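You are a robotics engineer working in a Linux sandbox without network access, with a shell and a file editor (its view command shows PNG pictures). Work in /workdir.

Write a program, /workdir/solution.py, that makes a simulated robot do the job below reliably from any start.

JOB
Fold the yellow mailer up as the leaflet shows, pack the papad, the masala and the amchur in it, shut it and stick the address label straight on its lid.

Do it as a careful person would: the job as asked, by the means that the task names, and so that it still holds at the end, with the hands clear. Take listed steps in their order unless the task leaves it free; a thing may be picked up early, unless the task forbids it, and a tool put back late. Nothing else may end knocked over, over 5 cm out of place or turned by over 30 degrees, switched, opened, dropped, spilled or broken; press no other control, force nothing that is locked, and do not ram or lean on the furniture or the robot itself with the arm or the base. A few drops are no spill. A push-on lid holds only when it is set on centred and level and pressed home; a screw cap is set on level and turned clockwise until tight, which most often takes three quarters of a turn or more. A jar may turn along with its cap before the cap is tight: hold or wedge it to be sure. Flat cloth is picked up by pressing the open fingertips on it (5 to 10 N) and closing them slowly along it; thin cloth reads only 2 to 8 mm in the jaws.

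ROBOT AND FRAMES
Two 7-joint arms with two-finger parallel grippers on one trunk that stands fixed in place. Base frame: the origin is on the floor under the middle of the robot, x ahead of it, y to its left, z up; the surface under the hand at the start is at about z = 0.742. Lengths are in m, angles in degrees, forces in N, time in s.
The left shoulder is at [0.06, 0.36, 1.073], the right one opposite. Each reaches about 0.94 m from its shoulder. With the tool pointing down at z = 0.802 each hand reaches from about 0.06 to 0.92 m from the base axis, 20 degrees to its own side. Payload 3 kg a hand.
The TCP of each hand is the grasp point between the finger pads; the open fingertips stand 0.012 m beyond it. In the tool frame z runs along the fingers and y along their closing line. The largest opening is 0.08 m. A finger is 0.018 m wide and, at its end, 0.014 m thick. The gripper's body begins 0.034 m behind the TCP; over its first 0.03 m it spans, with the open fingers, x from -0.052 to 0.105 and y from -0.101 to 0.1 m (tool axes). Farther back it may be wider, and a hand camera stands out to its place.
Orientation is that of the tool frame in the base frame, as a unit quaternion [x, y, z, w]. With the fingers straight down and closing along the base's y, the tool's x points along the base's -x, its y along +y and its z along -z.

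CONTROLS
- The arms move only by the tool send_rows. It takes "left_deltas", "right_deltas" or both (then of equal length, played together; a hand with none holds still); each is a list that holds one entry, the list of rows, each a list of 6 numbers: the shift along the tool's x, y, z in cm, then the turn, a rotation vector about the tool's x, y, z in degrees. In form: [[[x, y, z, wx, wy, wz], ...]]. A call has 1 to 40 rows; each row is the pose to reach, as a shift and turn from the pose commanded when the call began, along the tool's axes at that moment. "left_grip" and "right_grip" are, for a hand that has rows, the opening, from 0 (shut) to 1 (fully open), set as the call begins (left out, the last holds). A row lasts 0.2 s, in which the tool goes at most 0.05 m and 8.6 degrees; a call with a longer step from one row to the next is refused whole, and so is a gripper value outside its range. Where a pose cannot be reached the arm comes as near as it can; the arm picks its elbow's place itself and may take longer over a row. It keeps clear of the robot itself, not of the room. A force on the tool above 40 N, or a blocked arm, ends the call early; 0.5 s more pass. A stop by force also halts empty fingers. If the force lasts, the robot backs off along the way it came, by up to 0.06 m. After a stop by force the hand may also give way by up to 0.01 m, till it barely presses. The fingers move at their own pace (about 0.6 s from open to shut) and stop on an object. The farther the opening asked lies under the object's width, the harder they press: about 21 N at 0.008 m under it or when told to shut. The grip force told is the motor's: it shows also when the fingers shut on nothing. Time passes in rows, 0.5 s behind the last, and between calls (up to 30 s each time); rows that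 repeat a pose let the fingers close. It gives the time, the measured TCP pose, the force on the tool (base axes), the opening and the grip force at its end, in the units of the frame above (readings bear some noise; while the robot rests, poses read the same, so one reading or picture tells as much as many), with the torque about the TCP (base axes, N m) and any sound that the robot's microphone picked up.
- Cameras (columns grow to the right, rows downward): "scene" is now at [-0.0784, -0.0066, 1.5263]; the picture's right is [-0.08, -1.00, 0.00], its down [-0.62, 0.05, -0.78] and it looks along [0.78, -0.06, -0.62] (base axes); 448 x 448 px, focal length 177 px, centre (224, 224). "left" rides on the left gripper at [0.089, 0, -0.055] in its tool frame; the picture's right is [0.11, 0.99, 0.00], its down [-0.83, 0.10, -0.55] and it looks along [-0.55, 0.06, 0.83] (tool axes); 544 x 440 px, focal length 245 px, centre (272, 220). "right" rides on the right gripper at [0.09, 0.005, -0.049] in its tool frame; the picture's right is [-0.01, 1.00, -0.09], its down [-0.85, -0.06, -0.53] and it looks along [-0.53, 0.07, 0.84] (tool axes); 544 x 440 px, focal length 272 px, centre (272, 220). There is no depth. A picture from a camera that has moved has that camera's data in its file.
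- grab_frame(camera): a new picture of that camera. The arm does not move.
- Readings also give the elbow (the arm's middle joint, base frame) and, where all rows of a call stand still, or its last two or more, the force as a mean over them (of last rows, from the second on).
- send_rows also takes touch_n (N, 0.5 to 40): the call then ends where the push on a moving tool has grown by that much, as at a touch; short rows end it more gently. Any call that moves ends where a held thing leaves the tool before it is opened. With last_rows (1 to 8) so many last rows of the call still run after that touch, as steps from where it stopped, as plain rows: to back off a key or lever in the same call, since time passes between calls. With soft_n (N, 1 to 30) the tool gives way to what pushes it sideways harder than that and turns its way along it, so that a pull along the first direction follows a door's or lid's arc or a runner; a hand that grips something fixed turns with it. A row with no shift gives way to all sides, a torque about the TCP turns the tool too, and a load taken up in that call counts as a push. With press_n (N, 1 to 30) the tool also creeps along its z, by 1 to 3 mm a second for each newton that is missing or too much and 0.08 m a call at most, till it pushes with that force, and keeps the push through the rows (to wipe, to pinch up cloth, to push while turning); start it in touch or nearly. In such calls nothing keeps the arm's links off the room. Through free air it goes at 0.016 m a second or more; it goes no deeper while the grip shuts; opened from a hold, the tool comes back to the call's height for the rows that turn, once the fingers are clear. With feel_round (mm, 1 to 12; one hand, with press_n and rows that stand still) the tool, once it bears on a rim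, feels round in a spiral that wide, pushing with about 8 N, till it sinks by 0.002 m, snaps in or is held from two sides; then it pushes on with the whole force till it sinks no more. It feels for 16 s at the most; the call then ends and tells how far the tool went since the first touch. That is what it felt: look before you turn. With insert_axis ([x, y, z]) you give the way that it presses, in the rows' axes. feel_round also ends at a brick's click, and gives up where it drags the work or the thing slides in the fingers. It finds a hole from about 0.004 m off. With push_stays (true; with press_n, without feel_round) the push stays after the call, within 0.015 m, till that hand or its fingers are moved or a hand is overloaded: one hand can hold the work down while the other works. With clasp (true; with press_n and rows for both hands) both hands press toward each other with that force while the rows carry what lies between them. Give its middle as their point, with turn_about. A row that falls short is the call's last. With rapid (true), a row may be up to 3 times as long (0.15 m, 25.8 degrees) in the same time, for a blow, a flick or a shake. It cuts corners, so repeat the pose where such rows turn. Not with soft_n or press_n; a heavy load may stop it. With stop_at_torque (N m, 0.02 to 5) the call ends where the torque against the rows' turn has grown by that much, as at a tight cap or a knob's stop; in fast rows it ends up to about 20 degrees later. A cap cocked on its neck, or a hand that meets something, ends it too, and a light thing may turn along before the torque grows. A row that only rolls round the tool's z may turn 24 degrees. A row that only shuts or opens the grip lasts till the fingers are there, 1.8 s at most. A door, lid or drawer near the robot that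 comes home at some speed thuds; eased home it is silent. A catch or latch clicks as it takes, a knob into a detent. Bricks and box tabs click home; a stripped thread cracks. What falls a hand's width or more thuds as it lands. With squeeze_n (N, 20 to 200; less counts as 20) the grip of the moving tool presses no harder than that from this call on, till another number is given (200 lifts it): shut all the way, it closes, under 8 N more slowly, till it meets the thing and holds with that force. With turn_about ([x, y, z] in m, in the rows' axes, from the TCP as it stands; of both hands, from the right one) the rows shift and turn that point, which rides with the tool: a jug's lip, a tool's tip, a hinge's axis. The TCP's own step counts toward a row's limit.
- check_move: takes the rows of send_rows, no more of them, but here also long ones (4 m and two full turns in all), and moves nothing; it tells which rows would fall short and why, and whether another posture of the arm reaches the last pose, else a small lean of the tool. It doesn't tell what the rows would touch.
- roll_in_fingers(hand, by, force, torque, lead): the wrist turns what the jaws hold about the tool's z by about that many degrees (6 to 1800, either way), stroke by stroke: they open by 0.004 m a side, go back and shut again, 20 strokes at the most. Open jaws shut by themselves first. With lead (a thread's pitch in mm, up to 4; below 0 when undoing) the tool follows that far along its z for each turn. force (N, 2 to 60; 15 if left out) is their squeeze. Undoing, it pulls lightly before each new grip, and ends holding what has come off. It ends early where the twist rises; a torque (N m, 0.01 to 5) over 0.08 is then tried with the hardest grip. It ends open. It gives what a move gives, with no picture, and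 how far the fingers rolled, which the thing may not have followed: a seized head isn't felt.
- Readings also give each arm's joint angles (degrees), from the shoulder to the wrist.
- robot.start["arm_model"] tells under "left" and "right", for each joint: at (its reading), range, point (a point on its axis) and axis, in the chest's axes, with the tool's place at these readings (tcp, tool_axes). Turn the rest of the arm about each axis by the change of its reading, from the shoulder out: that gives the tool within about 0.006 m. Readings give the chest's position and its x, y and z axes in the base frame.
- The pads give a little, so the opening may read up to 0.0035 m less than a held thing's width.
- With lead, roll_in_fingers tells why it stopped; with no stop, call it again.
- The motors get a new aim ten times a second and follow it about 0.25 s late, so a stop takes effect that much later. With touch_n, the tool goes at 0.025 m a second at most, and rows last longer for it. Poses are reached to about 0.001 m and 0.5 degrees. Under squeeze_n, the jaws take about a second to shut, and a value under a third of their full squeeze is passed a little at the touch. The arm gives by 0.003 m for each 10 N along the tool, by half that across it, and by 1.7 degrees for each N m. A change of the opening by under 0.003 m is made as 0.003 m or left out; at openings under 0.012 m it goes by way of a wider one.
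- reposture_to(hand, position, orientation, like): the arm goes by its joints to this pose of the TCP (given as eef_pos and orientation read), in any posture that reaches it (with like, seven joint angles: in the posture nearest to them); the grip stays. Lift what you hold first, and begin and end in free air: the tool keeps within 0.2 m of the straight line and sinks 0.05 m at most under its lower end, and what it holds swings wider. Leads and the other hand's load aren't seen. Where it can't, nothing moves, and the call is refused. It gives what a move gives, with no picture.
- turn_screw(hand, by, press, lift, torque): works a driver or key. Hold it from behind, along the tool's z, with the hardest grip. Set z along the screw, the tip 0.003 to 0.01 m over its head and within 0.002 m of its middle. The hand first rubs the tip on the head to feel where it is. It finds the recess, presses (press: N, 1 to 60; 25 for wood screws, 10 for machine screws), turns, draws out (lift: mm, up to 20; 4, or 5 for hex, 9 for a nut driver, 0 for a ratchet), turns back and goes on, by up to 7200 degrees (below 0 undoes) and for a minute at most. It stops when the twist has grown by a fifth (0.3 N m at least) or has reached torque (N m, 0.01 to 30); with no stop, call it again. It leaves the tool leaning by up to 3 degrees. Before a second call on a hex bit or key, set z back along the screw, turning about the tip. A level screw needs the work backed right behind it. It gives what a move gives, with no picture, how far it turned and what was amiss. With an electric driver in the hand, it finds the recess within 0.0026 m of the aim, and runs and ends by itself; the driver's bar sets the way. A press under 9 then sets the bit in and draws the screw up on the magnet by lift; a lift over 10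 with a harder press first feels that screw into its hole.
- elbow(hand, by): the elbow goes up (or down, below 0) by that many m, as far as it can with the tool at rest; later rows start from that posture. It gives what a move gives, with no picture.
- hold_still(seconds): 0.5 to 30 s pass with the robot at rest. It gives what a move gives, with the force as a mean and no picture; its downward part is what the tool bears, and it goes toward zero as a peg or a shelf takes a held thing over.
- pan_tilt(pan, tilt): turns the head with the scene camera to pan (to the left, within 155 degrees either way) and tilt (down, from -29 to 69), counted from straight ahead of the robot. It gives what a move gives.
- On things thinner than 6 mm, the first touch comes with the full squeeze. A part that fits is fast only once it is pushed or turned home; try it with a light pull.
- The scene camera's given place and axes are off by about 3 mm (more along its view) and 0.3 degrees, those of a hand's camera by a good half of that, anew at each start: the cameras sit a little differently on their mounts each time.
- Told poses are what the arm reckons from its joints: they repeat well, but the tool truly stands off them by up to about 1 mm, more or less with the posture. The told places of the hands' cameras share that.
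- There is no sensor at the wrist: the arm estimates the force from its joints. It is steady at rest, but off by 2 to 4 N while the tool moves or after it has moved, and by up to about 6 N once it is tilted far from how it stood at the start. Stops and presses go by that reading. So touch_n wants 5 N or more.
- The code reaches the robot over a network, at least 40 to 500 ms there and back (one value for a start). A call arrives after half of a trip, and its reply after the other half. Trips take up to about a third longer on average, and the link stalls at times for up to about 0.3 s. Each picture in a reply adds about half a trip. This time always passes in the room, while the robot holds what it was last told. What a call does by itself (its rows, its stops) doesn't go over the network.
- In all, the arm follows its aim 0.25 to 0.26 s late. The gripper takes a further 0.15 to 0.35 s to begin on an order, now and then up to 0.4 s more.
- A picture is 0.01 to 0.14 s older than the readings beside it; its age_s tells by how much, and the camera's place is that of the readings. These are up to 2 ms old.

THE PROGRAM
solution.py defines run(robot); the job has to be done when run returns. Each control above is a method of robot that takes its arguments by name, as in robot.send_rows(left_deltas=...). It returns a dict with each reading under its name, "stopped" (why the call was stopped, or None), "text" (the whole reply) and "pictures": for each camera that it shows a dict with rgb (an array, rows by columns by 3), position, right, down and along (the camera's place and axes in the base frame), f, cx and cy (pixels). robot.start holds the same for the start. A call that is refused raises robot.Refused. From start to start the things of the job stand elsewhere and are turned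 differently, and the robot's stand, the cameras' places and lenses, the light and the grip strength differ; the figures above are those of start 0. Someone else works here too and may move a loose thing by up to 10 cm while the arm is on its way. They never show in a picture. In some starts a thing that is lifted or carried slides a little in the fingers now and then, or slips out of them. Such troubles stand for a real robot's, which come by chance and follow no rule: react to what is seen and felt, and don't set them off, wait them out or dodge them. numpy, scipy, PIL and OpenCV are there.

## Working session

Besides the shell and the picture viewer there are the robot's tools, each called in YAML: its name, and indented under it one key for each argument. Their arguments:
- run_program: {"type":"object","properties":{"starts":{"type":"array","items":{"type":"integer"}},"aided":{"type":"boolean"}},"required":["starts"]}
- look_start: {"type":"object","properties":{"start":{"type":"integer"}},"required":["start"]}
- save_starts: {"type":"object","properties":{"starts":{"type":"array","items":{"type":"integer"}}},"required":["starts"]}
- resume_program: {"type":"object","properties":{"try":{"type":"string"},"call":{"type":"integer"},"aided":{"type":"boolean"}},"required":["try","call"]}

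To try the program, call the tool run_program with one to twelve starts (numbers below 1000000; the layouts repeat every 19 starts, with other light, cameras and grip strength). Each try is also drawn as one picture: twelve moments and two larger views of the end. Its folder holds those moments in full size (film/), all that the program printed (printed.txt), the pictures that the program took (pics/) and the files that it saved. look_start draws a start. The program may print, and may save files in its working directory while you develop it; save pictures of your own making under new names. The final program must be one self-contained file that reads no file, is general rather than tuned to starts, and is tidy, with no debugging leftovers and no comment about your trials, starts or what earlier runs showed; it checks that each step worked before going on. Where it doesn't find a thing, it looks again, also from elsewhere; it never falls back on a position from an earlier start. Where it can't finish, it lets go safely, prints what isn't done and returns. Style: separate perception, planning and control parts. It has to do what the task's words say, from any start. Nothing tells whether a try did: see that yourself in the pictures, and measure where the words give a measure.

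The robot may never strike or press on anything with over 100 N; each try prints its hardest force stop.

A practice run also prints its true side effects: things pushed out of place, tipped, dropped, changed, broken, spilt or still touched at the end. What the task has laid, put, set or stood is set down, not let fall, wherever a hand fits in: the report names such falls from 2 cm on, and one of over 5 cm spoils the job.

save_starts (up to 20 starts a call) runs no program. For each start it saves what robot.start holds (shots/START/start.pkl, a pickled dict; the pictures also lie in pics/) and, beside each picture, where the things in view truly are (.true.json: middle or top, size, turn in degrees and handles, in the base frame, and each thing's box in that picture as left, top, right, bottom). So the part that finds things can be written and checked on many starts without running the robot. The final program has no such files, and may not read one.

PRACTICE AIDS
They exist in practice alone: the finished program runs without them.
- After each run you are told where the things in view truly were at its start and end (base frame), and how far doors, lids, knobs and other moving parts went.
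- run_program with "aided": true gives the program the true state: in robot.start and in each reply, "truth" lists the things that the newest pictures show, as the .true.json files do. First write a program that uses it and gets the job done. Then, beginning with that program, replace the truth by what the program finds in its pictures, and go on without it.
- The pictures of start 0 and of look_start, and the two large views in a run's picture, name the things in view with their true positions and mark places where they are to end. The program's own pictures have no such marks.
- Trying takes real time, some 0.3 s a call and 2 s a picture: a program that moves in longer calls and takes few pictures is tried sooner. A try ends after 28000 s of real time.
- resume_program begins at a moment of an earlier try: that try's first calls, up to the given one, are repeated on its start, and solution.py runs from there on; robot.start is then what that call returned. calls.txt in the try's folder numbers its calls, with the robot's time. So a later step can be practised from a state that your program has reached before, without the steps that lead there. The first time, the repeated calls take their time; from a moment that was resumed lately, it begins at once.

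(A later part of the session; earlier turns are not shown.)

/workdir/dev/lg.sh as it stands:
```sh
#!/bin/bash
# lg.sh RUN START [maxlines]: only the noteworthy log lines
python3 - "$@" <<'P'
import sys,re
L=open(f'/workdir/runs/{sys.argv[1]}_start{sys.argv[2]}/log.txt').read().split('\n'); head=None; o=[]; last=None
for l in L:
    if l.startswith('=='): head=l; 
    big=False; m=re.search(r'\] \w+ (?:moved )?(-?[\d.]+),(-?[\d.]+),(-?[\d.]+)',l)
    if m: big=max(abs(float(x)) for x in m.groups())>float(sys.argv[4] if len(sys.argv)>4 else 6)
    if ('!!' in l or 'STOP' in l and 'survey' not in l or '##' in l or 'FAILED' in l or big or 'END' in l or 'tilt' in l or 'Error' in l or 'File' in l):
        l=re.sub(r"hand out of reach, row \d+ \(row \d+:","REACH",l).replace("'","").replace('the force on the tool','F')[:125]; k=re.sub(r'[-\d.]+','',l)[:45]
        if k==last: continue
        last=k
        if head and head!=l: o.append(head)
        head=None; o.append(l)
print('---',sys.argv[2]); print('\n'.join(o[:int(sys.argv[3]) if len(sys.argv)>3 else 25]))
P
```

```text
truly, parts that move: yellow mailer left back ear turns from 90 (shut) to 0 (open) degrees: 0 at the start, -6.5 to 135.6 on the way, 89.5 at the end; yellow mailer left lid wing turns from 90 (shut) to 0 (open) degrees: 0 at the start, -1.4 to 150.1 on the way, 88.9 at the end; yellow mailer left inner wall turns from 90 (shut) to 0 (open) degrees: 0 at the start, 0 to 130.6 on the way, 100.5 at the end; yellow mailer left wall top turns from 90 (shut) to 0 (open) degrees: -0 at the start, -0.1 to 80.2 on the way, 78.6 at the end; yellow mailer left outer wall turns from 90 (shut) to 0 (open) degrees: -0 at the start, -0 to 90.6 on the way, 89.6 at the end; yellow mailer back wall turns from 90 (shut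) to 0 (open) degrees: -0 at the start, -0 to 89.9 on the way, 89.4 at the end; yellow mailer lid turns from 90 (shut) to 0 (open) degrees: -0 at the start, -7.7 to 13.1 on the way, 1 at the end; yellow mailer left front ear turns from 90 (shut) to 0 (open) degrees: -0 at the start, -11.3 to 139.7 on the way, 89.5 at the end

start 73: the program ran to its end; ended at 1036 s after 526 calls; force stops 0; side effects: none; picture: runs/082_start73/film.png
truly, at the start (base frame, m): yellow mailer middle [0.62, 0.015, 0.743], turned -120.0 degrees; papad middle [0.605, 0.407, 0.75], turned 152.0 degrees; yellow mailer inside top [0.624, 0.012, 0.745], turned -120.0 degrees; masala middle [0.72, 0.282, 0.751], turned 67.0 degrees; amchur middle [0.557, 0.223, 0.752], turned 109.0 degrees; address label middle [0.732, -0.323, 0.817], turned -100.0 degrees; yellow mailer right inner wall middle [0.532, -0.136, 0.743], turned to -0.0 degrees (shut 90.0, open 0.0); yellow mailer right wall top middle [0.548, -0.109, 0.743], turned to -0.0 degrees (shut 90.0, open 0.0); yellow mailer right outer wall middle [0.564, -0.081, 0.743], turned to -0.0 degrees (shut 90.0, open 0.0); yellow mailer right back ear middle [0.641, -0.116, 0.743], turned to 0.0 degrees (shut 90.0, open 0.0); yellow mailer right front ear middle [0.496, -0.032, 0.743], turned to -0.0 degrees (shut 90.0, open 0.0); yellow mailer right lid wing middle [0.72, -0.15, 0.743], turned to 0.0 degrees (shut 90.0, open 0.0); yellow mailer back wall middle [0.694, -0.028, 0.743], turned to -0.0 degrees (shut 90.0, open 0.0); yellow mailer front wall middle [0.547, 0.057, 0.743], turned to 0.0 degrees (shut 90.0, open 0.0); yellow mailer left front ear middle [0.6, 0.146, 0.743], turned to -0.0 degrees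 (shut 90.0, open 0.0); yellow mailer lid middle [0.766, -0.07, 0.743], turned to -0.0 degrees (shut 90.0, open 0.0)
truly, at the end (base frame, m): address label middle [0.605, 0.035, 0.801], turned -74.0 degrees; yellow mailer right wall top middle [0.619, -0.022, 0.801], turned to 87.5 degrees (shut 90.0, open 0.0); yellow mailer left wall top middle [0.58, 0.131, 0.801], turned to 88.1 degrees (shut 90.0, open 0.0); yellow mailer right lid wing middle [0.618, -0.014, 0.778], turned to 91.1 degrees (shut 90.0, open 0.0); yellow mailer right outer wall middle [0.62, -0.025, 0.772], turned to 89.5 degrees (shut 90.0, open 0.0); yellow mailer left lid wing middle [0.583, 0.122, 0.778], turned to 92.0 degrees (shut 90.0, open 0.0); yellow mailer left outer wall middle [0.579, 0.134, 0.772], turned to 89.5 degrees (shut 90.0, open 0.0); yellow mailer right inner wall middle [0.618, -0.019, 0.773], turned to 91.8 degrees (shut 90.0, open 0.0); yellow mailer left inner wall middle [0.581, 0.127, 0.773], turned to 91.2 degrees (shut 90.0, open 0.0); yellow mailer lid middle [0.6, 0.054, 0.799], turned to 91.5 degrees (shut 90.0, open 0.0); yellow mailer front wall middle [0.545, 0.04, 0.772], turned to 89.4 degrees (shut 90.0, open 0.0); yellow mailer tuck flap middle [0.548, 0.041, 0.771], turned to 88.0 degrees (shut 90.0, open 0.0); yellow mailer back wall middle [0.653, 0.068, 0.772], turned to 90.9 degrees (shut 90.0, open 0.0); label feeder middle [0.777, -0.33, 0.779], turned -100.0 degrees; mailer leaflet middle [0.993, -0.057, 0.874], turned -90.0 degrees
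truly, parts that move: yellow mailer right inner wall turns from 90 (shut) to 0 (open) degrees: -0 at the start, -0 to 127.8 on the way, 91.8 at the end; yellow mailer right wall top turns from 90 (shut) to 0 (open) degrees: -0 at the start, -0.2 to 87.6 on the way, 87.5 at the end; yellow mailer right outer wall turns from 90 (shut) to 0 (open) degrees: -0 at the start, -1 to 90.6 on the way, 89.5 at the end; yellow mailer right back ear turns from 90 (shut) to 0 (open) degrees: 0 at the start, -5.9 to 136.2 on the way, 89.5 at the end; yellow mailer right front ear turns from 90 (shut) to 0 (open) degrees: -0 at the start, -12.4 to 140.2 on the way, 89.5 at the end; yellow mailer right lid wing turns from 90 (shut) to 0 (open) degrees: 0 at the start, 0 to 154.4 on the way, 91.1 at the end; yellow mailer back wall turns from 90 (shut) to 0 (open) degrees: -0 at the start, -0 to 91.3 on the way, 90.9 at the end; yellow mailer front wall turns from 90 (shut) to 0 (open) degrees: 0 at the start, 0 to 140.7 on the way, 89.4 at the end

start 74: the program ran to its end; ended at 1049 s after 579 calls; force stops 4, the hardest at 40 N; side effects: none; picture: runs/082_start74/film.png
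truly, at the start (base frame, m): yellow mailer middle [0.421, -0.297, 0.748], turned -85.0 degrees; papad middle [0.637, -0.011, 0.756], turned -112.0 degrees; yellow mailer inside top [0.426, -0.297, 0.749], turned -85.0 degrees; masala middle [0.548, -0.099, 0.757], turned 20.0 degrees; amchur middle [0.563, 0.06, 0.757], turned -123.0 degrees; address label middle [0.411, -0.588, 0.822], turned -130.0 degrees; yellow mailer right front ear middle [0.349, -0.416, 0.748], turned to -0.0 degrees (shut 90.0, open 0.0); yellow mailer right outer wall middle [0.432, -0.418, 0.748], turned to -0.0 degrees (shut 90.0, open 0.0); yellow mailer right wall top middle [0.434, -0.449, 0.748], turned to -0.0 degrees (shut 90.0, open 0.0); yellow mailer front wall middle [0.338, -0.305, 0.748], turned to 0.0 degrees (shut 90.0, open 0.0); yellow mailer right inner wall middle [0.437, -0.48, 0.748], turned to -0.0 degrees (shut 90.0, open 0.0); yellow mailer left lid wing middle [0.579, -0.182, 0.748], turned to 0.0 degrees (shut 90.0, open 0.0); yellow mailer left back ear middle [0.494, -0.178, 0.748], turned to 0.0 degrees (shut 90.0, open 0.0); yellow mailer left inner wall middle [0.405, -0.114, 0.748], turned to -0.0 degrees (shut 90.0, open 0.0); yellow mailer right back ear middle [0.513, -0.402, 0.748], turned to 0.0 degrees (shut 90.0, open 0.0); label feeder middle [0.445, -0.617, 0.784], turned -130.0 degrees
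truly, at the end (base frame, m): address label middle [0.484, -0.052, 0.805], turned -85.0 degrees; yellow mailer right wall top middle [0.482, -0.118, 0.805], turned to 89.0 degrees (shut 90.0, open 0.0); yellow mailer left wall top middle [0.465, 0.058, 0.806], turned to 79.3 degrees (shut 90.0, open 0.0); yellow mailer right lid wing middle [0.482, -0.109, 0.782], turned to 91.7 degrees (shut 90.0, open 0.0); yellow mailer right outer wall middle [0.482, -0.121, 0.777], turned to 89.5 degrees (shut 90.0, open 0.0); yellow mailer left lid wing middle [0.467, 0.05, 0.782], turned to 92.1 degrees (shut 90.0, open 0.0); yellow mailer left outer wall middle [0.464, 0.062, 0.777], turned to 89.6 degrees (shut 90.0, open 0.0); yellow mailer left inner wall middle [0.465, 0.055, 0.779], turned to 99.9 degrees (shut 90.0, open 0.0); yellow mailer right inner wall middle [0.482, -0.114, 0.778], turned to 90.3 degrees (shut 90.0, open 0.0); yellow mailer lid middle [0.474, -0.03, 0.803], turned to 91.5 degrees (shut 90.0, open 0.0); yellow mailer front wall middle [0.418, -0.035, 0.776], turned to 89.4 degrees (shut 90.0, open 0.0); yellow mailer tuck flap middle [0.421, -0.035, 0.775], turned to 88.1 degrees (shut 90.0, open 0.0); yellow mailer back wall middle [0.528, -0.024, 0.777], turned to 91.0 degrees (shut 90.0, open 0.0); mailer leaflet middle [0.818, -0.321, 0.879], turned -103.0 degrees
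truly, parts that move: yellow mailer right front ear turns from 90 (shut) to 0 (open) degrees: -0 at the start, -13.5 to 137.7 on the way, 89.5 at the end; yellow mailer right outer wall turns from 90 (shut) to 0 (open) degrees: -0 at the start, -0.8 to 90.5 on the way, 89.5 at the end; yellow mailer right wall top turns from 90 (shut) to 0 (open) degrees: -0 at the start, -0.2 to 89.9 on the way, 89 at the end; yellow mailer front wall turns from 90 (shut) to 0 (open) degrees: 0 at the start, 0 to 141.2 on the way, 89.4 at the end; yellow mailer right inner wall turns from 90 (shut) to 0 (open) degrees: -0 at the start, -0 to 130.7 on the way, 90.3 at the end; yellow mailer left lid wing turns from 90 (shut) to 0 (open) degrees: 0 at the start, -1.4 to 155.2 on the way, 92.1 at the end; yellow mailer left back ear turns from 90 (shut) to 0 (open) degrees: 0 at the start, -6.7 to 136.7 on the way, 89.5 at the end; yellow mailer left inner wall turns from 90 (shut) to 0 (open) degrees: -0 at the start, -0 to 131.4 on the way, 99.9 at the end

start 75: the program ran to its end; ended at 1032 s after 558 calls; force stops 0; side effects: none; picture: runs/082_start75/film.png
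truly, at the start (base frame, m): yellow mailer middle [0.598, -0.146, 0.749], turned -167.0 degrees; papad middle [0.704, 0.206, 0.756], turned -25.0 degrees; yellow mailer inside top [0.599, -0.15, 0.751], turned -167.0 degrees; masala middle [0.504, 0.01, 0.757], turned 159.0 degrees; amchur middle [0.587, 0.18, 0.758], turned 114.0 degrees; address label middle [0.419, -0.544, 0.823], turned -79.0 degrees; yellow mailer right lid wing middle [0.546, -0.32, 0.749], turned to 0.0 degrees (shut 90.0, open 0.0); yellow mailer right back ear middle [0.517, -0.245, 0.749], turned to 0.0 degrees (shut 90.0, open 0.0); yellow mailer lid middle [0.634, -0.3, 0.749], turned to -0.0 degrees (shut 90.0, open 0.0); yellow mailer tuck flap middle [0.651, -0.372, 0.749], turned to -0.0 degrees (shut 90.0, open 0.0); yellow mailer back wall middle [0.616, -0.223, 0.749], turned to -0.0 degrees (shut 90.0, open 0.0); yellow mailer left front ear middle [0.679, -0.046, 0.749], turned to -0.0 degrees (shut 90.0, open 0.0); label feeder middle [0.464, -0.536, 0.785], turned -79.0 degrees; yellow mailer right wall top middle [0.462, -0.177, 0.749], turned to -0.0 degrees (shut 90.0, open 0.0); yellow mailer right outer wall middle [0.492, -0.17, 0.749], turned to -0.0 degrees (shut 90.0, open 0.0); yellow mailer right inner wall middle [0.434, -0.184, 0.749], turned to -0.0 degrees (shut 90.0, open 0.0)
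truly, at the end (base frame, m): address label middle [0.56, -0.048, 0.802], turned -77.0 degrees; yellow mailer right wall top middle [0.572, -0.105, 0.802], turned to 93.2 degrees (shut 90.0, open 0.0); yellow mailer left wall top middle [0.533, 0.049, 0.803], turned to 86.6 degrees (shut 90.0, open 0.0); yellow mailer right outer wall middle [0.573, -0.108, 0.776], turned to 89.5 degrees (shut 90.0, open 0.0); yellow mailer right lid wing middle [0.571, -0.096, 0.781], turned to 91.6 degrees (shut 90.0, open 0.0); yellow mailer left outer wall middle [0.533, 0.052, 0.776], turned to 89.5 degrees (shut 90.0, open 0.0); yellow mailer left lid wing middle [0.537, 0.041, 0.781], turned to 91.1 degrees (shut 90.0, open 0.0); yellow mailer right inner wall middle [0.571, -0.101, 0.776], turned to 86.0 degrees (shut 90.0, open 0.0); yellow mailer left inner wall middle [0.534, 0.045, 0.777], turned to 92.6 degrees (shut 90.0, open 0.0); yellow mailer lid middle [0.553, -0.028, 0.8], turned to 91.5 degrees (shut 90.0, open 0.0); yellow mailer front wall middle [0.501, -0.041, 0.776], turned to 89.4 degrees (shut 90.0, open 0.0); yellow mailer tuck flap middle [0.504, -0.04, 0.775], turned to 88.0 degrees (shut 90.0, open 0.0); yellow mailer back wall middle [0.604, -0.015, 0.776], turned to 91.1 degrees (shut 90.0, open 0.0); mailer leaflet middle [0.902, -0.264, 0.88], turned -106.0 degrees; label feeder middle [0.465, -0.535, 0.785], turned -79.0 degrees
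truly, parts that move: yellow mailer right lid wing turns from 90 (shut) to 0 (open) degrees: 0 at the start, 0 to 155.4 on the way, 91.6 at the end; yellow mailer right back ear turns from 90 (shut) to 0 (open) degrees: 0 at the start, -6.4 to 136.7 on the way, 89.4 at the end; yellow mailer lid turns from 90 (shut) to 0 (open) degrees: -0 at the start, -0 to 91.5 on the way, 91.5 at the end; yellow mailer tuck flap turns from 90 (shut) to 0 (open) degrees: -0 at the start, -0 to 125.4 on the way, 88 at the end; yellow mailer back wall turns from 90 (shut) to 0 (open) degrees: -0 at the start, -0 to 91.4 on the way, 91.1 at the end; yellow mailer left front ear turns from 90 (shut) to 0 (open) degrees: -0 at the start, -11.1 to 138.1 on the way, 89.5 at the end; yellow mailer right wall top turns from 90 (shut) to 0 (open) degrees: -0 at the start, -0.2 to 93.3 on the way, 93.2 at the end; yellow mailer right outer wall turns from 90 (shut) to 0 (open) degrees: -0 at the start, -1 to 90.6 on the way, 89.5 at the end

start 76: the program ran to its end; ended at 1198 s after 584 calls; force stops 0; side effects: none; picture: runs/082_start76/film.png
truly, at the start (base frame, m): yellow mailer middle [0.52, -0.26, 0.744], turned -100.0 degrees; papad middle [0.598, 0.066, 0.751], turned 90.0 degrees; yellow mailer inside top [0.524, -0.261, 0.745], turned -100.0 degrees; masala middle [0.574, 0.168, 0.752], turned -62.0 degrees; amchur middle [0.802, -0.16, 0.753], turned -111.0 degrees; address label middle [0.692, -0.547, 0.818], turned -119.0 degrees; yellow mailer right back ear middle [0.58, -0.388, 0.744], turned to 0.0 degrees (shut 90.0, open 0.0); yellow mailer right outer wall middle [0.497, -0.384, 0.744], turned to -0.0 degrees (shut 90.0, open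 0.0); yellow mailer right wall top middle [0.491, -0.419, 0.744], turned to -0.0 degrees (shut 90.0, open 0.0); yellow mailer right inner wall middle [0.485, -0.452, 0.744], turned to -0.0 degrees (shut 90.0, open 0.0); yellow mailer back wall middle [0.603, -0.276, 0.744], turned to -0.0 degrees (shut 90.0, open 0.0); yellow mailer right front ear middle [0.418, -0.358, 0.744], turned to -0.0 degrees (shut 90.0, open 0.0); yellow mailer right lid wing middle [0.665, -0.395, 0.744], turned to 0.0 degrees (shut 90.0, open 0.0); yellow mailer front wall middle [0.438, -0.245, 0.744], turned to -0.0 degrees (shut 90.0, open 0.0); yellow mailer lid middle [0.683, -0.291, 0.744], turned to -0.0 degrees (shut 90.0, open 0.0); yellow mailer left back ear middle [0.622, -0.163, 0.744], turned to 0.0 degrees (shut 90.0, open 0.0)
truly, at the end (base frame, m): address label middle [0.583, -0.16, 0.806], turned -84.0 degrees; yellow mailer right wall top middle [0.59, -0.226, 0.807], turned to 85.4 degrees (shut 90.0, open 0.0); yellow mailer left wall top middle [0.572, -0.044, 0.807], turned to 87.1 degrees (shut 90.0, open 0.0); yellow mailer right lid wing middle [0.591, -0.218, 0.781], turned to 90.4 degrees (shut 90.0, open 0.0); yellow mailer right outer wall middle [0.591, -0.229, 0.776], turned to 89.6 degrees (shut 90.0, open 0.0); yellow mailer right inner wall middle [0.59, -0.222, 0.777], turned to 93.9 degrees (shut 90.0, open 0.0); yellow mailer left lid wing middle [0.574, -0.053, 0.781], turned to 90.5 degrees (shut 90.0, open 0.0); yellow mailer left outer wall middle [0.572, -0.041, 0.776], turned to 89.6 degrees (shut 90.0, open 0.0); yellow mailer left inner wall middle [0.572, -0.048, 0.777], turned to 92.2 degrees (shut 90.0, open 0.0); yellow mailer lid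 middle [0.582, -0.135, 0.805], turned to 91.5 degrees (shut 90.0, open 0.0); yellow mailer front wall middle [0.529, -0.141, 0.775], turned to 89.4 degrees (shut 90.0, open 0.0); yellow mailer tuck flap middle [0.532, -0.14, 0.774], turned to 88.1 degrees (shut 90.0, open 0.0); yellow mailer back wall middle [0.633, -0.13, 0.776], turned to 91.0 degrees (shut 90.0, open 0.0); label feeder middle [0.732, -0.569, 0.78], turned -119.0 degrees; mailer leaflet middle [0.98, -0.343, 0.875], turned -100.0 degrees
truly, parts that move: yellow mailer right back ear turns from 90 (shut) to 0 (open) degrees: 0 at the start, -6.7 to 135.9 on the way, 89.5 at the end; yellow mailer right outer wall turns from 90 (shut) to 0 (open) degrees: -0 at the start, -1.5 to 90.5 on the way, 89.6 at the end; yellow mailer right wall top turns from 90 (shut) to 0 (open) degrees: -0 at the start, -0.2 to 86.1 on the way, 85.4 at the end; yellow mailer right inner wall turns from 90 (shut) to 0 (open) degrees: -0 at the start, -0 to 126.8 on the way, 93.9 at the end; yellow mailer back wall turns from 90 (shut) to 0 (open) degrees: -0 at the start, -0 to 91.2 on the way, 91 at the end; yellow mailer right front ear turns from 90 (shut) to 0 (open) degrees: -0 at the start, -12.7 to 139.5 on the way, 89.5 at the end; yellow mailer right lid wing turns from 90 (shut) to 0 (open) degrees: 0 at the start, 0 to 152.7 on the way, 90.4 at the end; yellow mailer front wall turns from 90 (shut) to 0 (open) degrees: -0 at the start, -0 to 141.1 on the way, 89.4 at the end

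start 77: the program ran to its end; ended at 1022 s after 554 calls; force stops 0; side effects: none; picture: runs/082_start77/film.png
truly, at the start (base frame, m): yellow mailer middle [0.55, -0.05, 0.743], turned -104.0 degrees; papad middle [0.538, 0.202, 0.75], turned 65.0 degrees; yellow mailer inside top [0.555, -0.051, 0.744], turned -104.0 degrees; masala middle [0.59, 0.313, 0.751], turned -50.0 degrees; amchur middle [0.7, 0.273, 0.751], turned 118.0 degrees; address label middle [0.724, -0.361, 0.817], turned -104.0 degrees; yellow mailer right back ear middle [0.606, -0.176, 0.743], turned to 0.0 degrees (shut 90.0, open 0.0); yellow mailer right outer wall middle [0.521, -0.166, 0.743], turned to -0.0 degrees (shut 90.0, open 0.0); yellow mailer back wall middle [0.634, -0.071, 0.743], turned to -0.0 degrees (shut 90.0, open 0.0); yellow mailer right wall top middle [0.512, -0.2, 0.743], turned to -0.0 degrees (shut 90.0, open 0.0); yellow mailer right lid wing middle [0.692, -0.189, 0.743], turned to 0.0 degrees (shut 90.0, open 0.0); yellow mailer right inner wall middle [0.504, -0.233, 0.743], turned to -0.0 degrees (shut 90.0, open 0.0); yellow mailer lid middle [0.716, -0.092, 0.743], turned to -0.0 degrees (shut 90.0, open 0.0); yellow mailer left inner wall middle [0.597, 0.133, 0.743], turned to -0.0 degrees (shut 90.0, open 0.0); yellow mailer right front ear middle [0.442, -0.135, 0.743], turned to -0.0 degrees (shut 90.0, open 0.0); yellow mailer left front ear middle [0.495, 0.076, 0.743], turned to -0.0 degrees (shut 90.0, open 0.0)
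truly, at the end (base frame, m): address label middle [0.538, 0.009, 0.805], turned -76.0 degrees; yellow mailer left wall top middle [0.512, 0.112, 0.806], turned to 85.4 degrees (shut 90.0, open 0.0); yellow mailer right wall top middle [0.554, -0.052, 0.806], turned to 93.2 degrees (shut 90.0, open 0.0); yellow mailer left lid wing middle [0.516, 0.103, 0.78], turned to 93.0 degrees (shut 90.0, open 0.0); yellow mailer left outer wall middle [0.511, 0.116, 0.775], turned to 89.6 degrees (shut 90.0, open 0.0); yellow mailer right lid wing middle [0.553, -0.043, 0.78], turned to 91.3 degrees (shut 90.0, open 0.0); yellow mailer right outer wall middle [0.555, -0.055, 0.775], turned to 89.6 degrees (shut 90.0, open 0.0); yellow mailer left inner wall middle [0.513, 0.109, 0.776], turned to 93.9 degrees (shut 90.0, open 0.0); yellow mailer right inner wall middle [0.553, -0.048, 0.775], turned to 86.2 degrees (shut 90.0, open 0.0); yellow mailer lid middle [0.534, 0.03, 0.804], turned to 91.5 degrees (shut 90.0, open 0.0); yellow mailer front wall middle [0.48, 0.017, 0.774], turned to 89.4 degrees (shut 90.0, open 0.0); yellow mailer tuck flap middle [0.483, 0.017, 0.773], turned to 88.1 degrees (shut 90.0, open 0.0); yellow mailer back wall middle [0.586, 0.043, 0.775], turned to 91.0 degrees (shut 90.0, open 0.0); label feeder middle [0.768, -0.372, 0.779], turned -104.0 degrees
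truly, parts that move: yellow mailer right back ear turns from 90 (shut) to 0 (open) degrees: 0 at the start, -6.7 to 136 on the way, 89.5 at the end; yellow mailer right outer wall turns from 90 (shut) to 0 (open) degrees: -0 at the start, -1.2 to 90.5 on the way, 89.6 at the end; yellow mailer back wall turns from 90 (shut) to 0 (open) degrees: -0 at the start, -0 to 91.2 on the way, 91 at the end; yellow mailer right wall top turns from 90 (shut) to 0 (open) degrees: -0 at the start, -0.2 to 94.7 on the way, 93.2 at the end; yellow mailer right lid wing turns from 90 (shut) to 0 (open) degrees: 0 at the start, 0 to 154.7 on the way, 91.3 at the end; yellow mailer right inner wall turns from 90 (shut) to 0 (open) degrees: -0 at the start, -0 to 127.1 on the way, 86.2 at the end; yellow mailer lid turns from 90 (shut) to 0 (open) degrees: -0 at the start, -0 to 91.5 on the way, 91.5 at the end; yellow mailer left inner wall turns from 90 (shut) to 0 (open) degrees: -0 at the start, -0 to 131.7 on the way, 93.9 at the end

start 78: the program ran to its end; ended at 1228 s after 565 calls; force stops 1, the hardest at 40 N; side effects: none; picture: runs/082_start78/film.png
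truly, at the start (base frame, m): yellow mailer middle [0.556, -0.086, 0.736], turned -105.0 degrees; papad middle [0.75, 0.143, 0.743], turned 168.0 degrees; yellow mailer inside top [0.56, -0.087, 0.737], turned -105.0 degrees; masala middle [0.517, 0.314, 0.745], turned 95.0 degrees; amchur middle [0.418, 0.195, 0.744], turned 73.0 degrees; address label middle [0.656, -0.448, 0.81], turned -117.0 degrees; yellow mailer right back ear middle [0.6, -0.215, 0.736], turned to 0.0 degrees (shut 90.0, open 0.0); yellow mailer right inner wall middle [0.509, -0.261, 0.736], turned to 0.0 degrees (shut 90.0, open 0.0); label feeder middle [0.697, -0.469, 0.772], turned -117.0 degrees; yellow mailer right wall top middle [0.516, -0.233, 0.736], turned to -0.0 degrees (shut 90.0, open 0.0); yellow mailer right lid wing middle [0.677, -0.225, 0.736], turned to 0.0 degrees (shut 90.0, open 0.0); yellow mailer right outer wall middle [0.524, -0.204, 0.736], turned to -0.0 degrees (shut 90.0, open 0.0); yellow mailer right front ear middle [0.453, -0.176, 0.736], turned to -0.0 degrees (shut 90.0, open 0.0); yellow mailer back wall middle [0.631, -0.106, 0.736], turned to -0.0 degrees (shut 90.0, open 0.0); yellow mailer lid middle [0.704, -0.126, 0.736], turned to -0.0 degrees (shut 90.0, open 0.0); yellow mailer left inner wall middle [0.603, 0.089, 0.736], turned to 0.0 degrees (shut 90.0, open 0.0)
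truly, at the end (base frame, m): address label middle [0.553, -0.076, 0.789], turned -78.0 degrees; yellow mailer right wall top middle [0.57, -0.144, 0.789], turned to 93.4 degrees (shut 90.0, open 0.0); yellow mailer left wall top middle [0.524, 0.034, 0.79], turned to 79.6 degrees (shut 90.0, open 0.0); yellow mailer right lid wing middle [0.57, -0.136, 0.768], turned to 89.6 degrees (shut 90.0, open 0.0); yellow mailer right outer wall middle [0.571, -0.147, 0.763], turned to 89.5 degrees (shut 90.0, open 0.0); yellow mailer left lid wing middle [0.527, 0.027, 0.768], turned to 88.9 degrees (shut 90.0, open 0.0); yellow mailer left outer wall middle [0.523, 0.037, 0.763], turned to 89.6 degrees (shut 90.0, open 0.0); yellow mailer right inner wall middle [0.569, -0.14, 0.763], turned to 85.8 degrees (shut 90.0, open 0.0); yellow mailer left inner wall middle [0.525, 0.031, 0.765], turned to 99.6 degrees (shut 90.0, open 0.0); yellow mailer lid middle [0.548, -0.055, 0.787], turned to 91.5 degrees (shut 90.0, open 0.0); yellow mailer front wall middle [0.498, -0.068, 0.762], turned to 89.4 degrees (shut 90.0, open 0.0); yellow mailer tuck flap middle [0.501, -0.067, 0.762], turned to 88.0 degrees (shut 90.0, open 0.0); yellow mailer back wall middle [0.596, -0.042, 0.763], turned to 91.1 degrees (shut 90.0, open 0.0); label feeder middle [0.696, -0.469, 0.772], turned -117.0 degrees; mailer leaflet middle [0.933, -0.119, 0.867], turned -82.0 degrees
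truly, parts that move: yellow mailer right back ear turns from 90 (shut) to 0 (open) degrees: 0 at the start, -6.7 to 135.3 on the way, 89.4 at the end; yellow mailer right inner wall turns from 90 (shut) to 0 (open) degrees: 0 at the start, 0 to 110.2 on the way, 85.8 at the end; yellow mailer right wall top turns from 90 (shut) to 0 (open) degrees: -0 at the start, -0.2 to 95.2 on the way, 93.4 at the end; yellow mailer right lid wing turns from 90 (shut) to 0 (open) degrees: 0 at the start, 0 to 151.5 on the way, 89.6 at the end; yellow mailer right outer wall turns from 90 (shut) to 0 (open) degrees: -0 at the start, -1.2 to 90.5 on the way, 89.5 at the end; yellow mailer right front ear turns from 90 (shut) to 0 (open) degrees: -0 at the start, -11 to 139.2 on the way, 89.4 at the end; yellow mailer back wall turns from 90 (shut) to 0 (open) degrees: -0 at the start, -0 to 91.4 on the way, 91.1 at the end; yellow mailer lid turns from 90 (shut) to 0 (open) degrees: -0 at the start, -0.9 to 91.5 on the way, 91.5 at the end

start 79: the program ran to its end; ended at 24 s after 25 calls; force stops 0; side effects: none; picture: runs/082_start79/film.png
truly, at the start (base frame, m): yellow mailer middle [0.543, 0.049, 0.739], turned -89.0 degrees; papad middle [0.458, 0.416, 0.747], turned 4.0 degrees; yellow mailer inside top [0.547, 0.049, 0.74], turned -89.0 degrees; masala middle [0.639, 0.458, 0.747], turned 0.0 degrees; amchur middle [0.612, 0.359, 0.747], turned 178.0 degrees; address label middle [0.703, -0.347, 0.813], turned -51.0 degrees; yellow mailer right front ear middle [0.466, -0.06, 0.739], turned to -0.0 degrees (shut 90.0, open 0.0); yellow mailer right outer wall middle [0.545, -0.067, 0.739], turned to -0.0 degrees (shut 90.0, open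 0.0); yellow mailer right wall top middle [0.546, -0.098, 0.739], turned to -0.0 degrees (shut 90.0, open 0.0); yellow mailer right inner wall middle [0.546, -0.129, 0.739], turned to -0.0 degrees (shut 90.0, open 0.0); yellow mailer front wall middle [0.463, 0.048, 0.739], turned to 0.0 degrees (shut 90.0, open 0.0); yellow mailer right back ear middle [0.624, -0.058, 0.739], turned to 0.0 degrees (shut 90.0, open 0.0); yellow mailer back wall middle [0.624, 0.05, 0.739], turned to -0.0 degrees (shut 90.0, open 0.0); yellow mailer right lid wing middle [0.705, -0.046, 0.739], turned to 0.0 degrees (shut 90.0, open 0.0); yellow mailer left front ear middle [0.462, 0.156, 0.739], turned to -0.0 degrees (shut 90.0, open 0.0); yellow mailer left outer wall middle [0.541, 0.166, 0.739], turned to -0.0 degrees (shut 90.0, open 0.0)
truly, at the end (base frame, m): yellow mailer middle [0.543, 0.049, 0.739], turned -89.0 degrees; papad middle [0.458, 0.416, 0.747], turned 4.0 degrees; yellow mailer inside top [0.547, 0.049, 0.74], turned -89.0 degrees; masala middle [0.639, 0.458, 0.747], turned 0.0 degrees; amchur middle [0.612, 0.359, 0.747], turned 178.0 degrees; address label middle [0.703, -0.347, 0.813], turned -51.0 degrees; yellow mailer left inner wall middle [0.54, 0.227, 0.739], turned to -0.0 degrees (shut 90.0, open 0.0); yellow mailer left wall top middle [0.541, 0.197, 0.739], turned to -0.0 degrees (shut 90.0, open 0.0); yellow mailer left outer wall middle [0.541, 0.166, 0.739], turned to -0.0 degrees (shut 90.0, open 0.0); yellow mailer left front ear middle [0.462, 0.156, 0.739], turned to -0.0 degrees (shut 90.0, open 0.0); label feeder middle [0.738, -0.319, 0.775], turned -51.0 degrees; yellow mailer right inner wall middle [0.546, -0.129, 0.739], turned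 to -0.0 degrees (shut 90.0, open 0.0); yellow mailer left back ear middle [0.621, 0.159, 0.739], turned to 0.0 degrees (shut 90.0, open 0.0); yellow mailer right wall top middle [0.546, -0.098, 0.739], turned to -0.0 degrees (shut 90.0, open 0.0)
truly, parts that move: yellow mailer right front ear turns from 90 (shut) to 0 (open) degrees: -0 at the start, -0 to -0 on the way, -0 at the end; yellow mailer right outer wall turns from 90 (shut) to 0 (open) degrees: -0 at the start, -0 to -0 on the way, -0 at the end; yellow mailer right wall top turns from 90 (shut) to 0 (open) degrees: -0 at the start, -0 to -0 on the way, -0 at the end; yellow mailer right inner wall turns from 90 (shut) to 0 (open) degrees: -0 at the start, -0 to -0 on the way, -0 at the end; yellow mailer front wall turns from 90 (shut) to 0 (open) degrees: 0 at the start, 0 to 0 on the way, 0 at the end; yellow mailer right back ear turns from 90 (shut) to 0 (open) degrees: 0 at the start, 0 to 0 on the way, 0 at the end; yellow mailer back wall turns from 90 (shut) to 0 (open) degrees: -0 at the start, -0 to -0 on the way, -0 at the end; yellow mailer right lid wing turns from 90 (shut) to 0 (open) degrees: 0 at the start, 0 to 0 on the way, 0 at the end
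```

```bash
cd /workdir; cat runs/082_start79/log.txt | tail -30; for s in 70 74 78 57 58 73 75 76 77; do dev/lg.sh 082 $s 22 8; done
```

```text
== 0 @1 t=1 survey
!! While trying to find the things: the flat mailer is not to be seen
!! While trying to find the things: the flat mailer is not to be seen
!! While trying to find the things: the flat mailer is not to be seen
FAILED find the things
--- 70
== 10 @283 t=557 roll_side
[317] ## [push+4, lock+13] heard click
== 17 @499 t=906 fold_flap
FAILED fold the flap
--- 74
== 2 @68 t=133 drag
[78] STOP [slide+11, drag+9] in row 8 (right hand): F passed its limit at 40
== 10 @266 t=526 roll_side
[297] ## [push+4, lock+16] heard click
== 11 @305 t=584 roll_side
[340] STOP [push+4, lock+16] in row 1 (right hand): the held thing left the tool; the commanded 
[341] ## [push+4, lock+16] heard click
== 18 @511 t=928 tuck
[520] STOP [tuck+7] in row 9 (right hand): the held thing left the tool; the commanded 
== 20 @530 t=962 take_label
[542] STOP [take_label+18] in row 1 (right hand): F passed its limit at 40
== 23 @579 t=1049 END
--- 78
== 10 @234 t=547 roll_side
[259] STOP [push+4, lock+7] in row 3 (right hand): F passed its limit at 40
[272] STOP [push+4, lock+13] in row 5 (left hand): the held thing left the tool; the commanded p
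[286] ## [push+4, lock+13] heard click
== 11 @294 t=668 roll_side
[324] STOP [push+4, lock+16] in row 4 (right hand): the held thing left the tool; the commanded 
[324] ## [push+4, lock+16] heard click
== 18 @498 t=1080 tuck
[508] STOP [tuck+7] in row 9 (right hand): the held thing left the tool; the commanded 
== 23 @565 t=1226 END
--- 57
== 10 @248 t=504 roll_side
[283] STOP [push+4, lock+13] in row 3 (left hand): the held thing left the tool; the commanded p
[288] ## [push+4, lock+16] heard click
== 18 @498 t=902 tuck
[508] STOP [tuck+7] in row 8 (right hand): the held thing left the tool; the commanded 
== 19 @518 t=937 turn_box
[529] watch -0.5,-0.1,12.5 q0.75 lr=85/90 rr=82/90 ri=97/90
== 20 @529 t=954 take_label
[535] ready 0.4,-0.1,12.2 q0.70 lr=85/90 rr=82/90 ri=97/90
== 23 @578 t=1040 END
--- 58
== 10 @234 t=528 roll_side
[257] STOP [roll_side+18] in row 1 (left hand): the held thing left the tool; the commanded p
[270] ## [push+4, lock+16] heard click
== 11 @278 t=609 roll_side
[319] STOP [push+4, lock+13] in row 5 (right hand): the held thing left the tool; the commanded 
[321] ## [push+4, lock+16] heard click
== 23 @556 t=1153 END
--- 73
== 10 @217 t=471 roll_side
[251] ## [push+4, lock+16] heard click
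== 11 @259 t=542 roll_side
[289] STOP [push+4, lock+13] in row 4 (right hand): the held thing left the tool; the commanded 
[291] ## [push+4, lock+16] heard click
== 23 @526 t=1035 END
--- 75
== 10 @243 t=494 roll_side
[275] ## [push+4, lock+16] heard click
== 11 @283 t=557 roll_side
[314] STOP [push+4, lock+13] in row 4 (right hand): the held thing left the tool; the commanded 
[316] ## [push+4, lock+16] heard click
== 20 @507 t=936 take_label
!! While trying to take the label: it found no way there; nothing moved
== 23 @558 t=1032 END
--- 76
== 10 @246 t=551 roll_side
[281] ## [push+4, lock+16] heard click
== 18 @504 t=1040 tuck
[514] STOP [tuck+7] in row 7 (right hand): the held thing left the tool; the commanded 
== 19 @524 t=1081 turn_box
[535] watch -1.4,-2.2,11.1 q0.73 rr=86/90
== 20 @535 t=1100 take_label
[541] ready -2.9,-2.2,11.1 q0.68 rr=86/90
== 23 @584 t=1197 END
--- 77
== 10 @233 t=467 roll_side
[270] ## [push+4, lock+16] heard click
== 23 @554 t=1022 END
```

```bash
cd /workdir && grep -n -A40 '^== 17' runs/082_start70/log.txt | cut -c1-220; ls runs/082_start79 runs/082_start79/pics
```

```text
74:== 17 @499 t=906 fold_flap
75-[505] ready -0.0,-0.6,0.1 q0.62 lr=79/90 li=100/90
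76-[515] fold_flap -0.3,-0.5,0.2 q0.64 lr=79/90 li=100/90
77-[526] watch -0.9,-0.1,0.7 q0.56 li=-1/11 fl=44/25 rw=89/94 lr=79/90 li=100/90
78-[530] ready -0.8,-0.3,0.5 q0.55 rw=89/94 lr=79/90 li=100/90
79-[540] fold_flap -0.9,-1.1,-0.7 q0.56 ba=89/85 li=-1/13 fl=44/28 lr=79/90 li=100/90
80-[551] watch -1.3,-0.0,-0.3 q0.65 li=1/3 fl=46/44 lr=79/90 li=100/90
81-[555] ready -1.0,-0.3,-0.2 q0.58 lr=79/90 li=100/90
82-[565] fold_flap -0.6,-0.8,-0.2 q0.63 lr=79/90 li=100/90
83-[576] watch -1.1,-0.5,0.0 q0.57 li=1/10 fl=46/36 lr=79/90 li=100/90
84-FAILED fold the flap
runs/082_start79:
calls.txt
film
film.png
log.txt
pics
printed.txt
raw.jsonl
solution.py

runs/082_start79/pics:
000_left.json
000_left.png
000_right.json
000_right.png
000_scene.json
000_scene.png
002_scene.json
002_scene.png
005_left.json
005_left.png
006_right.json
006_right.png
007_scene.json
007_scene.png
010_scene.json
010_scene.png
013_left.json
013_left.png
014_right.json
014_right.png
015_scene.json
015_scene.png
018_scene.json
018_scene.png
021_left.json
021_left.png
022_right.json
022_right.png
023_scene.json
023_scene.png
```

```bash
cd /workdir && cat src/b_fit.py
```

```text
# ======================================================================================
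# Perception
# ======================================================================================

MOUNT_SPREAD = np.array([0.002, 0.002, 0.003, 0.2, 0.2, 0.2])   # how far a camera may sit off its told place


class View:
    """A picture with its camera; `mount` corrects the camera's told place, `robot` are balls that hide things."""

    def __init__(self, camera, picture, mount=None, robot=None):
        self.camera = camera
        self.rgb = cv2.GaussianBlur(np.asarray(picture['rgb'], np.float32), (0, 0), 0.6)
        self.focal = picture['f']
        self.centre = np.array([picture['cx'], picture['cy']]) - 0.5
        self.told = np.array(picture['position']), np.array([picture[key] for key in ('right', 'down', 'along')])
        self.mount = np.zeros(6) if mount is None else mount
        self.robot = np.zeros((0, 4)) if robot is None else robot

    @property
    def eye(self):
        return self.told[0] + self.mount[:3] @ self.told[1]

    def within(self, origin, axes):
        """The same view for points that are given in another frame."""
        view = copy.copy(self)
        view.told = (self.told[0] - origin) @ axes, self.told[1] @ axes
        view.robot = np.c_[(self.robot[:, :3] - origin) @ axes, self.robot[:, 3]]
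        return view

    def pixels(self, points, nudge=0):
        mount = self.mount + nudge
        seen = ((points - self.told[0]) @ self.told[1].T - mount[:3]) @ turn(mount[3:])
        return self.centre + self.focal * seen[..., :2] / np.maximum(seen[..., 2:], 1e-3)

    def shows(self, points):
        """Which points lie in the picture and not behind the robot."""
        at = self.pixels(points)
        clear = np.all((at > 3) & (at < np.array(self.rgb.shape[1::-1]) - 4), -1)
        rays, far = unit(points - self.eye), np.linalg.norm(points - self.eye, axis=-1)
        for ball in self.robot:
            middle = ball[:3] - self.eye
            if np.linalg.norm(middle) > ball[3] + 0.02:
                along = rays @ middle
                clear &= (along < 0) | (along > far) | (middle @ middle - along ** 2 > ball[3] ** 2)
        return clear

    def sample(self, at):
        if not at.size:
            return np.zeros(at.shape[:-1] + (3,))
        rows = np.clip(at, -9, 9999).astype(np.float32).reshape(-1, at.shape[-2], 2)
        colours = cv2.remap(self.rgb, rows, None, cv2.INTER_LINEAR, borderMode=cv2.BORDER_REPLICATE)
        return colours.reshape(at.shape[:-1] + (3,))

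    def colours(self, points):
        return self.sample(self.pixels(points))


def plane_grid(low, high, cell):
    axes = [np.arange(a, b, cell) for a, b in zip(low, high)]
    return np.stack(np.meshgrid(*axes, indexing='ij'), -1)


def slab_corners(model):
    """The corners of all slabs: first those of one face, then those of the other."""
    slabs = model.slabs().values()
    return np.vstack([outline + side * half for side in (1, -1) for outline, half in slabs])


def first_hit(slabs, eye, points):
    """For each slab and point, where the ray from the eye meets the slab (1 is at the point)."""
    rays, hits = points - eye, []
    for outline, half in slabs:
        sides = rays @ np.cross(outline - eye, np.roll(outline, -1, 0) - eye).T
        reach = (outline[0] - eye) @ half / (rays @ half + 1e-15)
        hits.append(np.where((np.all(sides > 0, -1) | np.all(sides < 0, -1)) & (reach > 0), reach, np.inf))
    return np.array(hits)


class Contour:
    """Points along the edges that one view shows of a model: its silhouette, and other edges that are no creases."""

    def __init__(self, model, view, spacing, only=None):
        self.view = view
        names, slabs = np.array(list(model.slabs())), list(model.slabs().values())
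        sizes = [len(outline) for outline, _ in slabs]
        middle = np.vstack([outline for outline, _ in slabs])
        follower = np.concatenate([np.roll(np.arange(n), -1) + at - n for n, at in zip(sizes, np.cumsum(sizes))])
        counts = (np.linalg.norm(middle[follower] - middle, axis=1) / spacing).astype(int)
        start = np.repeat(np.arange(len(middle)), counts)
        end, slab = follower[start], np.repeat(np.arange(len(slabs)), sizes)[start]
        share = np.concatenate([(np.arange(n) + 0.5) / max(n, 1) for n in counts])[:, None]
        half = np.array([half for _, half in slabs])[slab]
        along = unit(middle[end] - middle[start])
        points = middle[start] + share * (middle[end] - middle[start])
        to_eye = unit(view.eye - points)
        cut = (cdist(points, points) + (slab[:, None] == slab)).min(1) > 0.55 * spacing
        facing = np.sum(unit(half) * to_eye, 1)
        side = np.sign(facing)
        points = points + side[:, None] * half
        beyond = 0.004 * unit(np.cross(along, to_eye)) * side[:, None]
        hits = first_hit(slabs, view.eye, np.array([points + share * beyond for share in (-0.5, 0.3, 1)]))
        hits[slab, :, np.arange(len(slab))] = np.inf
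        inside, outside = hits[:, 0].min(0), hits[:, 1:].min((0, 1))
        keep = view.shows(points) & (np.abs(facing) > 0.12) & (inside > 1) & (np.isinf(outside) | cut & (outside > 1))
        if only is not None:
            keep &= np.isin(names[slab], only)
        other_face = len(middle) * (side < 0)
        self.start, self.end = (start + other_face)[keep], (end + other_face)[keep]
        self.share, self.facing, self.names = share[keep], side[keep, None], names[slab][keep]
        self.points, self.beyond = points[keep], beyond[keep]

    def pixels(self, corners, nudge=0, further=0):
        return self.view.pixels(corners[self.start] + (self.share + further) * (corners[self.end] - corners[self.start]),
                                nudge)

    def match(self, corners, tone, reach):
        """Looks across each edge point for a drop in tone. Returns pixels, normals, offsets and weights."""
        at = self.pixels(corners)
        along = unit(self.pixels(corners, further=0.01) - at)
        normal = np.c_[-along[:, 1], along[:, 0]] * self.facing
        steps = np.arange(-2.5 * reach - 2, 2.5 * reach + 2.01, 0.5)
        line = at[:, None] + steps[:, None] * normal[:, None]
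        colours = np.mean([self.view.sample(line + k * along[:, None]) for k in (-1.2, 0, 1.2)], 0)
        drop, steps = np.maximum(tone(self.view, colours), 0), steps[2:-2]
        peak = np.zeros_like(drop, bool)
        peak[:, 1:-1] = (drop[:, 1:-1] > drop[:, :-2]) & (drop[:, 1:-1] >= drop[:, 2:])
        before, after = np.roll(drop, 1, 1), np.roll(drop, -1, 1)
        place = steps + 0.25 * peak * (after - before) / (2 * drop - before - after + 1e-9)
        votes = peak * drop ** 3 / (1 + drop ** 3) * np.sqrt(drop / (drop.max(1, keepdims=True) + 1e-9))
        votes = votes * np.exp(-0.5 * (place / reach) ** 2)
        return at, normal, (votes * place).sum(1) / (votes.sum(1) + 1e-9), votes.max(1)


def fit_edges(model, spreads, views, tone, reaches=(8, 5, 3, 2, 1.3, 1, 1), spacing=0.005, only=None, mounts=()):
    """Moves the values named in `spreads` till the model's edges lie on those in the views.

    The mounts of the cameras named in `mounts` are corrected too, in place.
    Returns the model and, for each slab, how well each of its visible edge points was found (0 to 1).
    """
    names, spread = list(spreads), np.array(list(spreads.values()))
    moved = np.zeros(len(names) + 6 * len(mounts))
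    for reach in reaches:
        corners = slab_corners(model)
        varied = [slab_corners(model.but(**{name: model.get(name) + 0.01 * spreads[name]})) for name in names]
        normal_matrix, pull, found = np.eye(len(moved)), -moved, {}
        for view in views:
            contour = Contour(model, view, spacing, only)
            if not len(contour.start):
                continue
            at, normal, offset, weight = contour.match(corners, tone, reach)
            changed = [contour.pixels(other) for other in varied]
            for camera in mounts:
                changed += [contour.pixels(corners, nudge * (camera == view.camera))
                            for nudge in np.diag(0.01 * MOUNT_SPREAD)]
            slope = np.sum((np.array(changed) - at) * normal, -1) / 0.01
            normal_matrix += slope * weight @ slope.T / (reach + 1) ** 2
            pull += slope * weight @ offset / (reach + 1) ** 2
            for name in set(contour.names):
                found.setdefault(name, []).extend(weight[contour.names == name])
        step = np.linalg.solve(normal_matrix, pull)
        moved += step
        model = model.but(**{name: model.get(name) + by for name, by in zip(names, step[:len(names)] * spread)})
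        for camera, by in zip(mounts, step[len(names):].reshape(-1, 6)):
            next(view for view in views if view.camera == camera).mount[:] += by * MOUNT_SPREAD
    return model, found


def quality(found, least=40):
    weights = sum(found.values(), [])
    return sum(weights) / max(len(weights), least)


def falls(values):
    return values[:, :-4] - values[:, 4:]


def card_tone(rgb):
    return np.maximum(np.minimum(rgb[..., 0], rgb[..., 1]) - 0.65 * rgb[..., 2], 0) + 15


def blank_edge(view, colours):
    tone = card_tone(colours) + 0.3 * colours[..., 1]
    return falls(tone) / (0.1 * tone.mean(1, keepdims=True))


def find_blank(view, guess, spreads):
    """Searches a view for the flat blank at any place and turn. Returns it and the quality of the match."""
    cell, half = 0.005, 64
    grid = plane_grid((0.0, -0.95), (1.3, 0.75), cell)
    points = lift(grid, guess.z + CARD)
    slope = np.stack(np.gradient(cv2.GaussianBlur(np.log(card_tone(view.colours(points))), (0, 0), 1)), -1)
    slope *= (view.shows(points) / (np.linalg.norm(slope, axis=-1) + 0.08))[..., None]
    slope = cv2.GaussianBlur(slope.astype(np.float32), (0, 0), 2)
    tries = []
    for yaw in range(0, 360, 6):
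        shape = np.zeros((2 * half + 1,) * 2, np.float32)
        for outline, _ in guess.but(x=0, y=0, yaw=yaw).slabs().values():
            cv2.fillConvexPoly(shape, np.round(outline[:, 1::-1] / cell + half).astype(np.int32), 1)
        score = cv2.matchTemplate(slope, np.stack(np.gradient(shape), -1), cv2.TM_CCORR)
        row, column = np.unravel_index(score.argmax(), score.shape)
        tries.append((score.max(), *grid[row + half, column + half], wrap(yaw)))
    fits = [fit_edges(guess.but(x=x, y=y, yaw=yaw), spreads, [view], blank_edge)
            for _, x, y, yaw in sorted(tries)[-4:]]
    return max(((model, quality(found, 200)) for model, found in fits), key=lambda fit: fit[1])


SPRINGY = ['front', 'back', 'lid', 'flap'] + [f'{side}_{part}' for side in HANDS for part in ('front_ear', 'back_ear', 'wing')]


def card_edge(view, colours):
    yellow = np.maximum(colours[..., :2].min(-1) - colours[..., 2], 0) + 30
    return np.maximum(blank_edge(view, colours), falls(yellow) / (0.2 * yellow.mean(1, keepdims=True)))


def search_place(box, views, reach=0.112, swing=36):
    """The place, within a distance and a turn of where the mailer was, at which its outline shows best."""
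    shifts = lift(plane_grid((-reach, -reach), (reach + 1e-4,) * 2, 0.008).reshape(-1, 1, 2), 0)
    turns, scores = np.arange(-swing, swing + 1, 4), 0
    for view in views:
        contour = Contour(box, view, 0.012)
        pairs = contour.points + np.array([-2, 2])[:, None, None, None] * contour.beyond - box.origin
        tones = (np.log(card_tone(view.colours(pairs @ rz(angle).T + box.origin + shifts)) + 20) for angle in turns)
        scores += np.array([np.clip(inner - outer, -0.5, 0.5).sum(-1) for inner, outer in tones])
    angle, shift = np.unravel_index(scores.argmax(), scores.shape)
    return box.but(x=box.x + shifts[shift, 0, 0], y=box.y + shifts[shift, 0, 1], yaw=box.yaw + turns[angle])


def any_edge(view, colours):
    return np.linalg.norm(falls(colours), axis=-1) / (0.06 * np.linalg.norm(colours.mean(1, keepdims=True), axis=-1) + 3)


def panel_quality(box, views, name):
    """How well the edges show of a panel and of all that hangs on it."""
    corners, panels = slab_corners(box), box.carried_by(name)
    weights = np.concatenate([Contour(box, view, 0.005, panels).match(corners, any_edge, 1.5)[3] for view in views])
    return (weights.sum() + 4) / (len(weights) + 10)


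def fit_mailer(box, views, loose=()):
    """Fits the mailer's place and hinges. Those named in `loose` are searched for if they are not where they should be."""
    spreads = dict(x=0.005, y=0.005, yaw=3, **dict.fromkeys(SPRINGY, 4))
    box, found = fit_edges(box, spreads, views, card_edge, (5, 3, 2, 1.3, 1))
    for name in loose:
        if panel_quality(box, views, name) < 0.58:
            turned = [box.but(**{name: angle}) for angle in range(0, 111, 5)]
            box, found = fit_mailer(max(turned, key=lambda model: panel_quality(model, views, name)), views)
    return box, found


def find_side(box, views, side):
    """The mailer as it is given, or with a side panel unrolled as far as shows best."""
    hinges, models = box.carried_by(side + '_outer'), [box]
    for outer, curl in ((0, 0), (0, 25), (0, 50), (25, 55), (50, 55), (50, 75), (50, 95), (50, 115)):
        guess = box.but(**dict(zip(hinges, (outer, curl / 3, 2 * curl / 3))))
        models.append(fit_edges(guess, dict.fromkeys(hinges[::2], 7), views, card_edge, (8, 5, 3, 2, 1), only=hinges)[0])
    return max(models, key=lambda model: panel_quality(model, views, hinges[0]))


def lid_is_shut(box, views):
    """Whether the top of the box is one plain face, with no edge or gap across it."""
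    half = np.array([box.length / 2 - 0.018, box.width / 2 - 0.008])
    points, roughness = box.to_base(lift(plane_grid(-half, half, 0.002), box.height + 0.002)), []
    for view in views:
        colours = cv2.GaussianBlur(view.colours(points), (0, 0), 1)
        slope = np.linalg.norm(np.gradient(colours, axis=(0, 1)), axis=(0, -1)) / (np.linalg.norm(colours, axis=-1) + 1)
        roughness.append(np.percentile(slope * view.shows(points), 97))
    return np.median(roughness) < 0.08


def find_open_lid(box, views):
    """The mailer with its lid at the angle at which the tuck flap shows best."""
    turned = [box.but(lid=angle) for angle in range(0, 73, 3)]
    return fit_mailer(max(turned, key=lambda model: panel_quality(model, views, 'flap')), views)[0]


def follow_mailer(box, views, loose):
    """Finds the mailer again, even if it has been moved. Returns it and the quality of the match."""
    fits = [fit_mailer(guess, views, loose) for guess in (box, search_place(box, views))]
    return max(((model, quality(found, 150)) for model, found in fits), key=lambda fit: fit[1])
```

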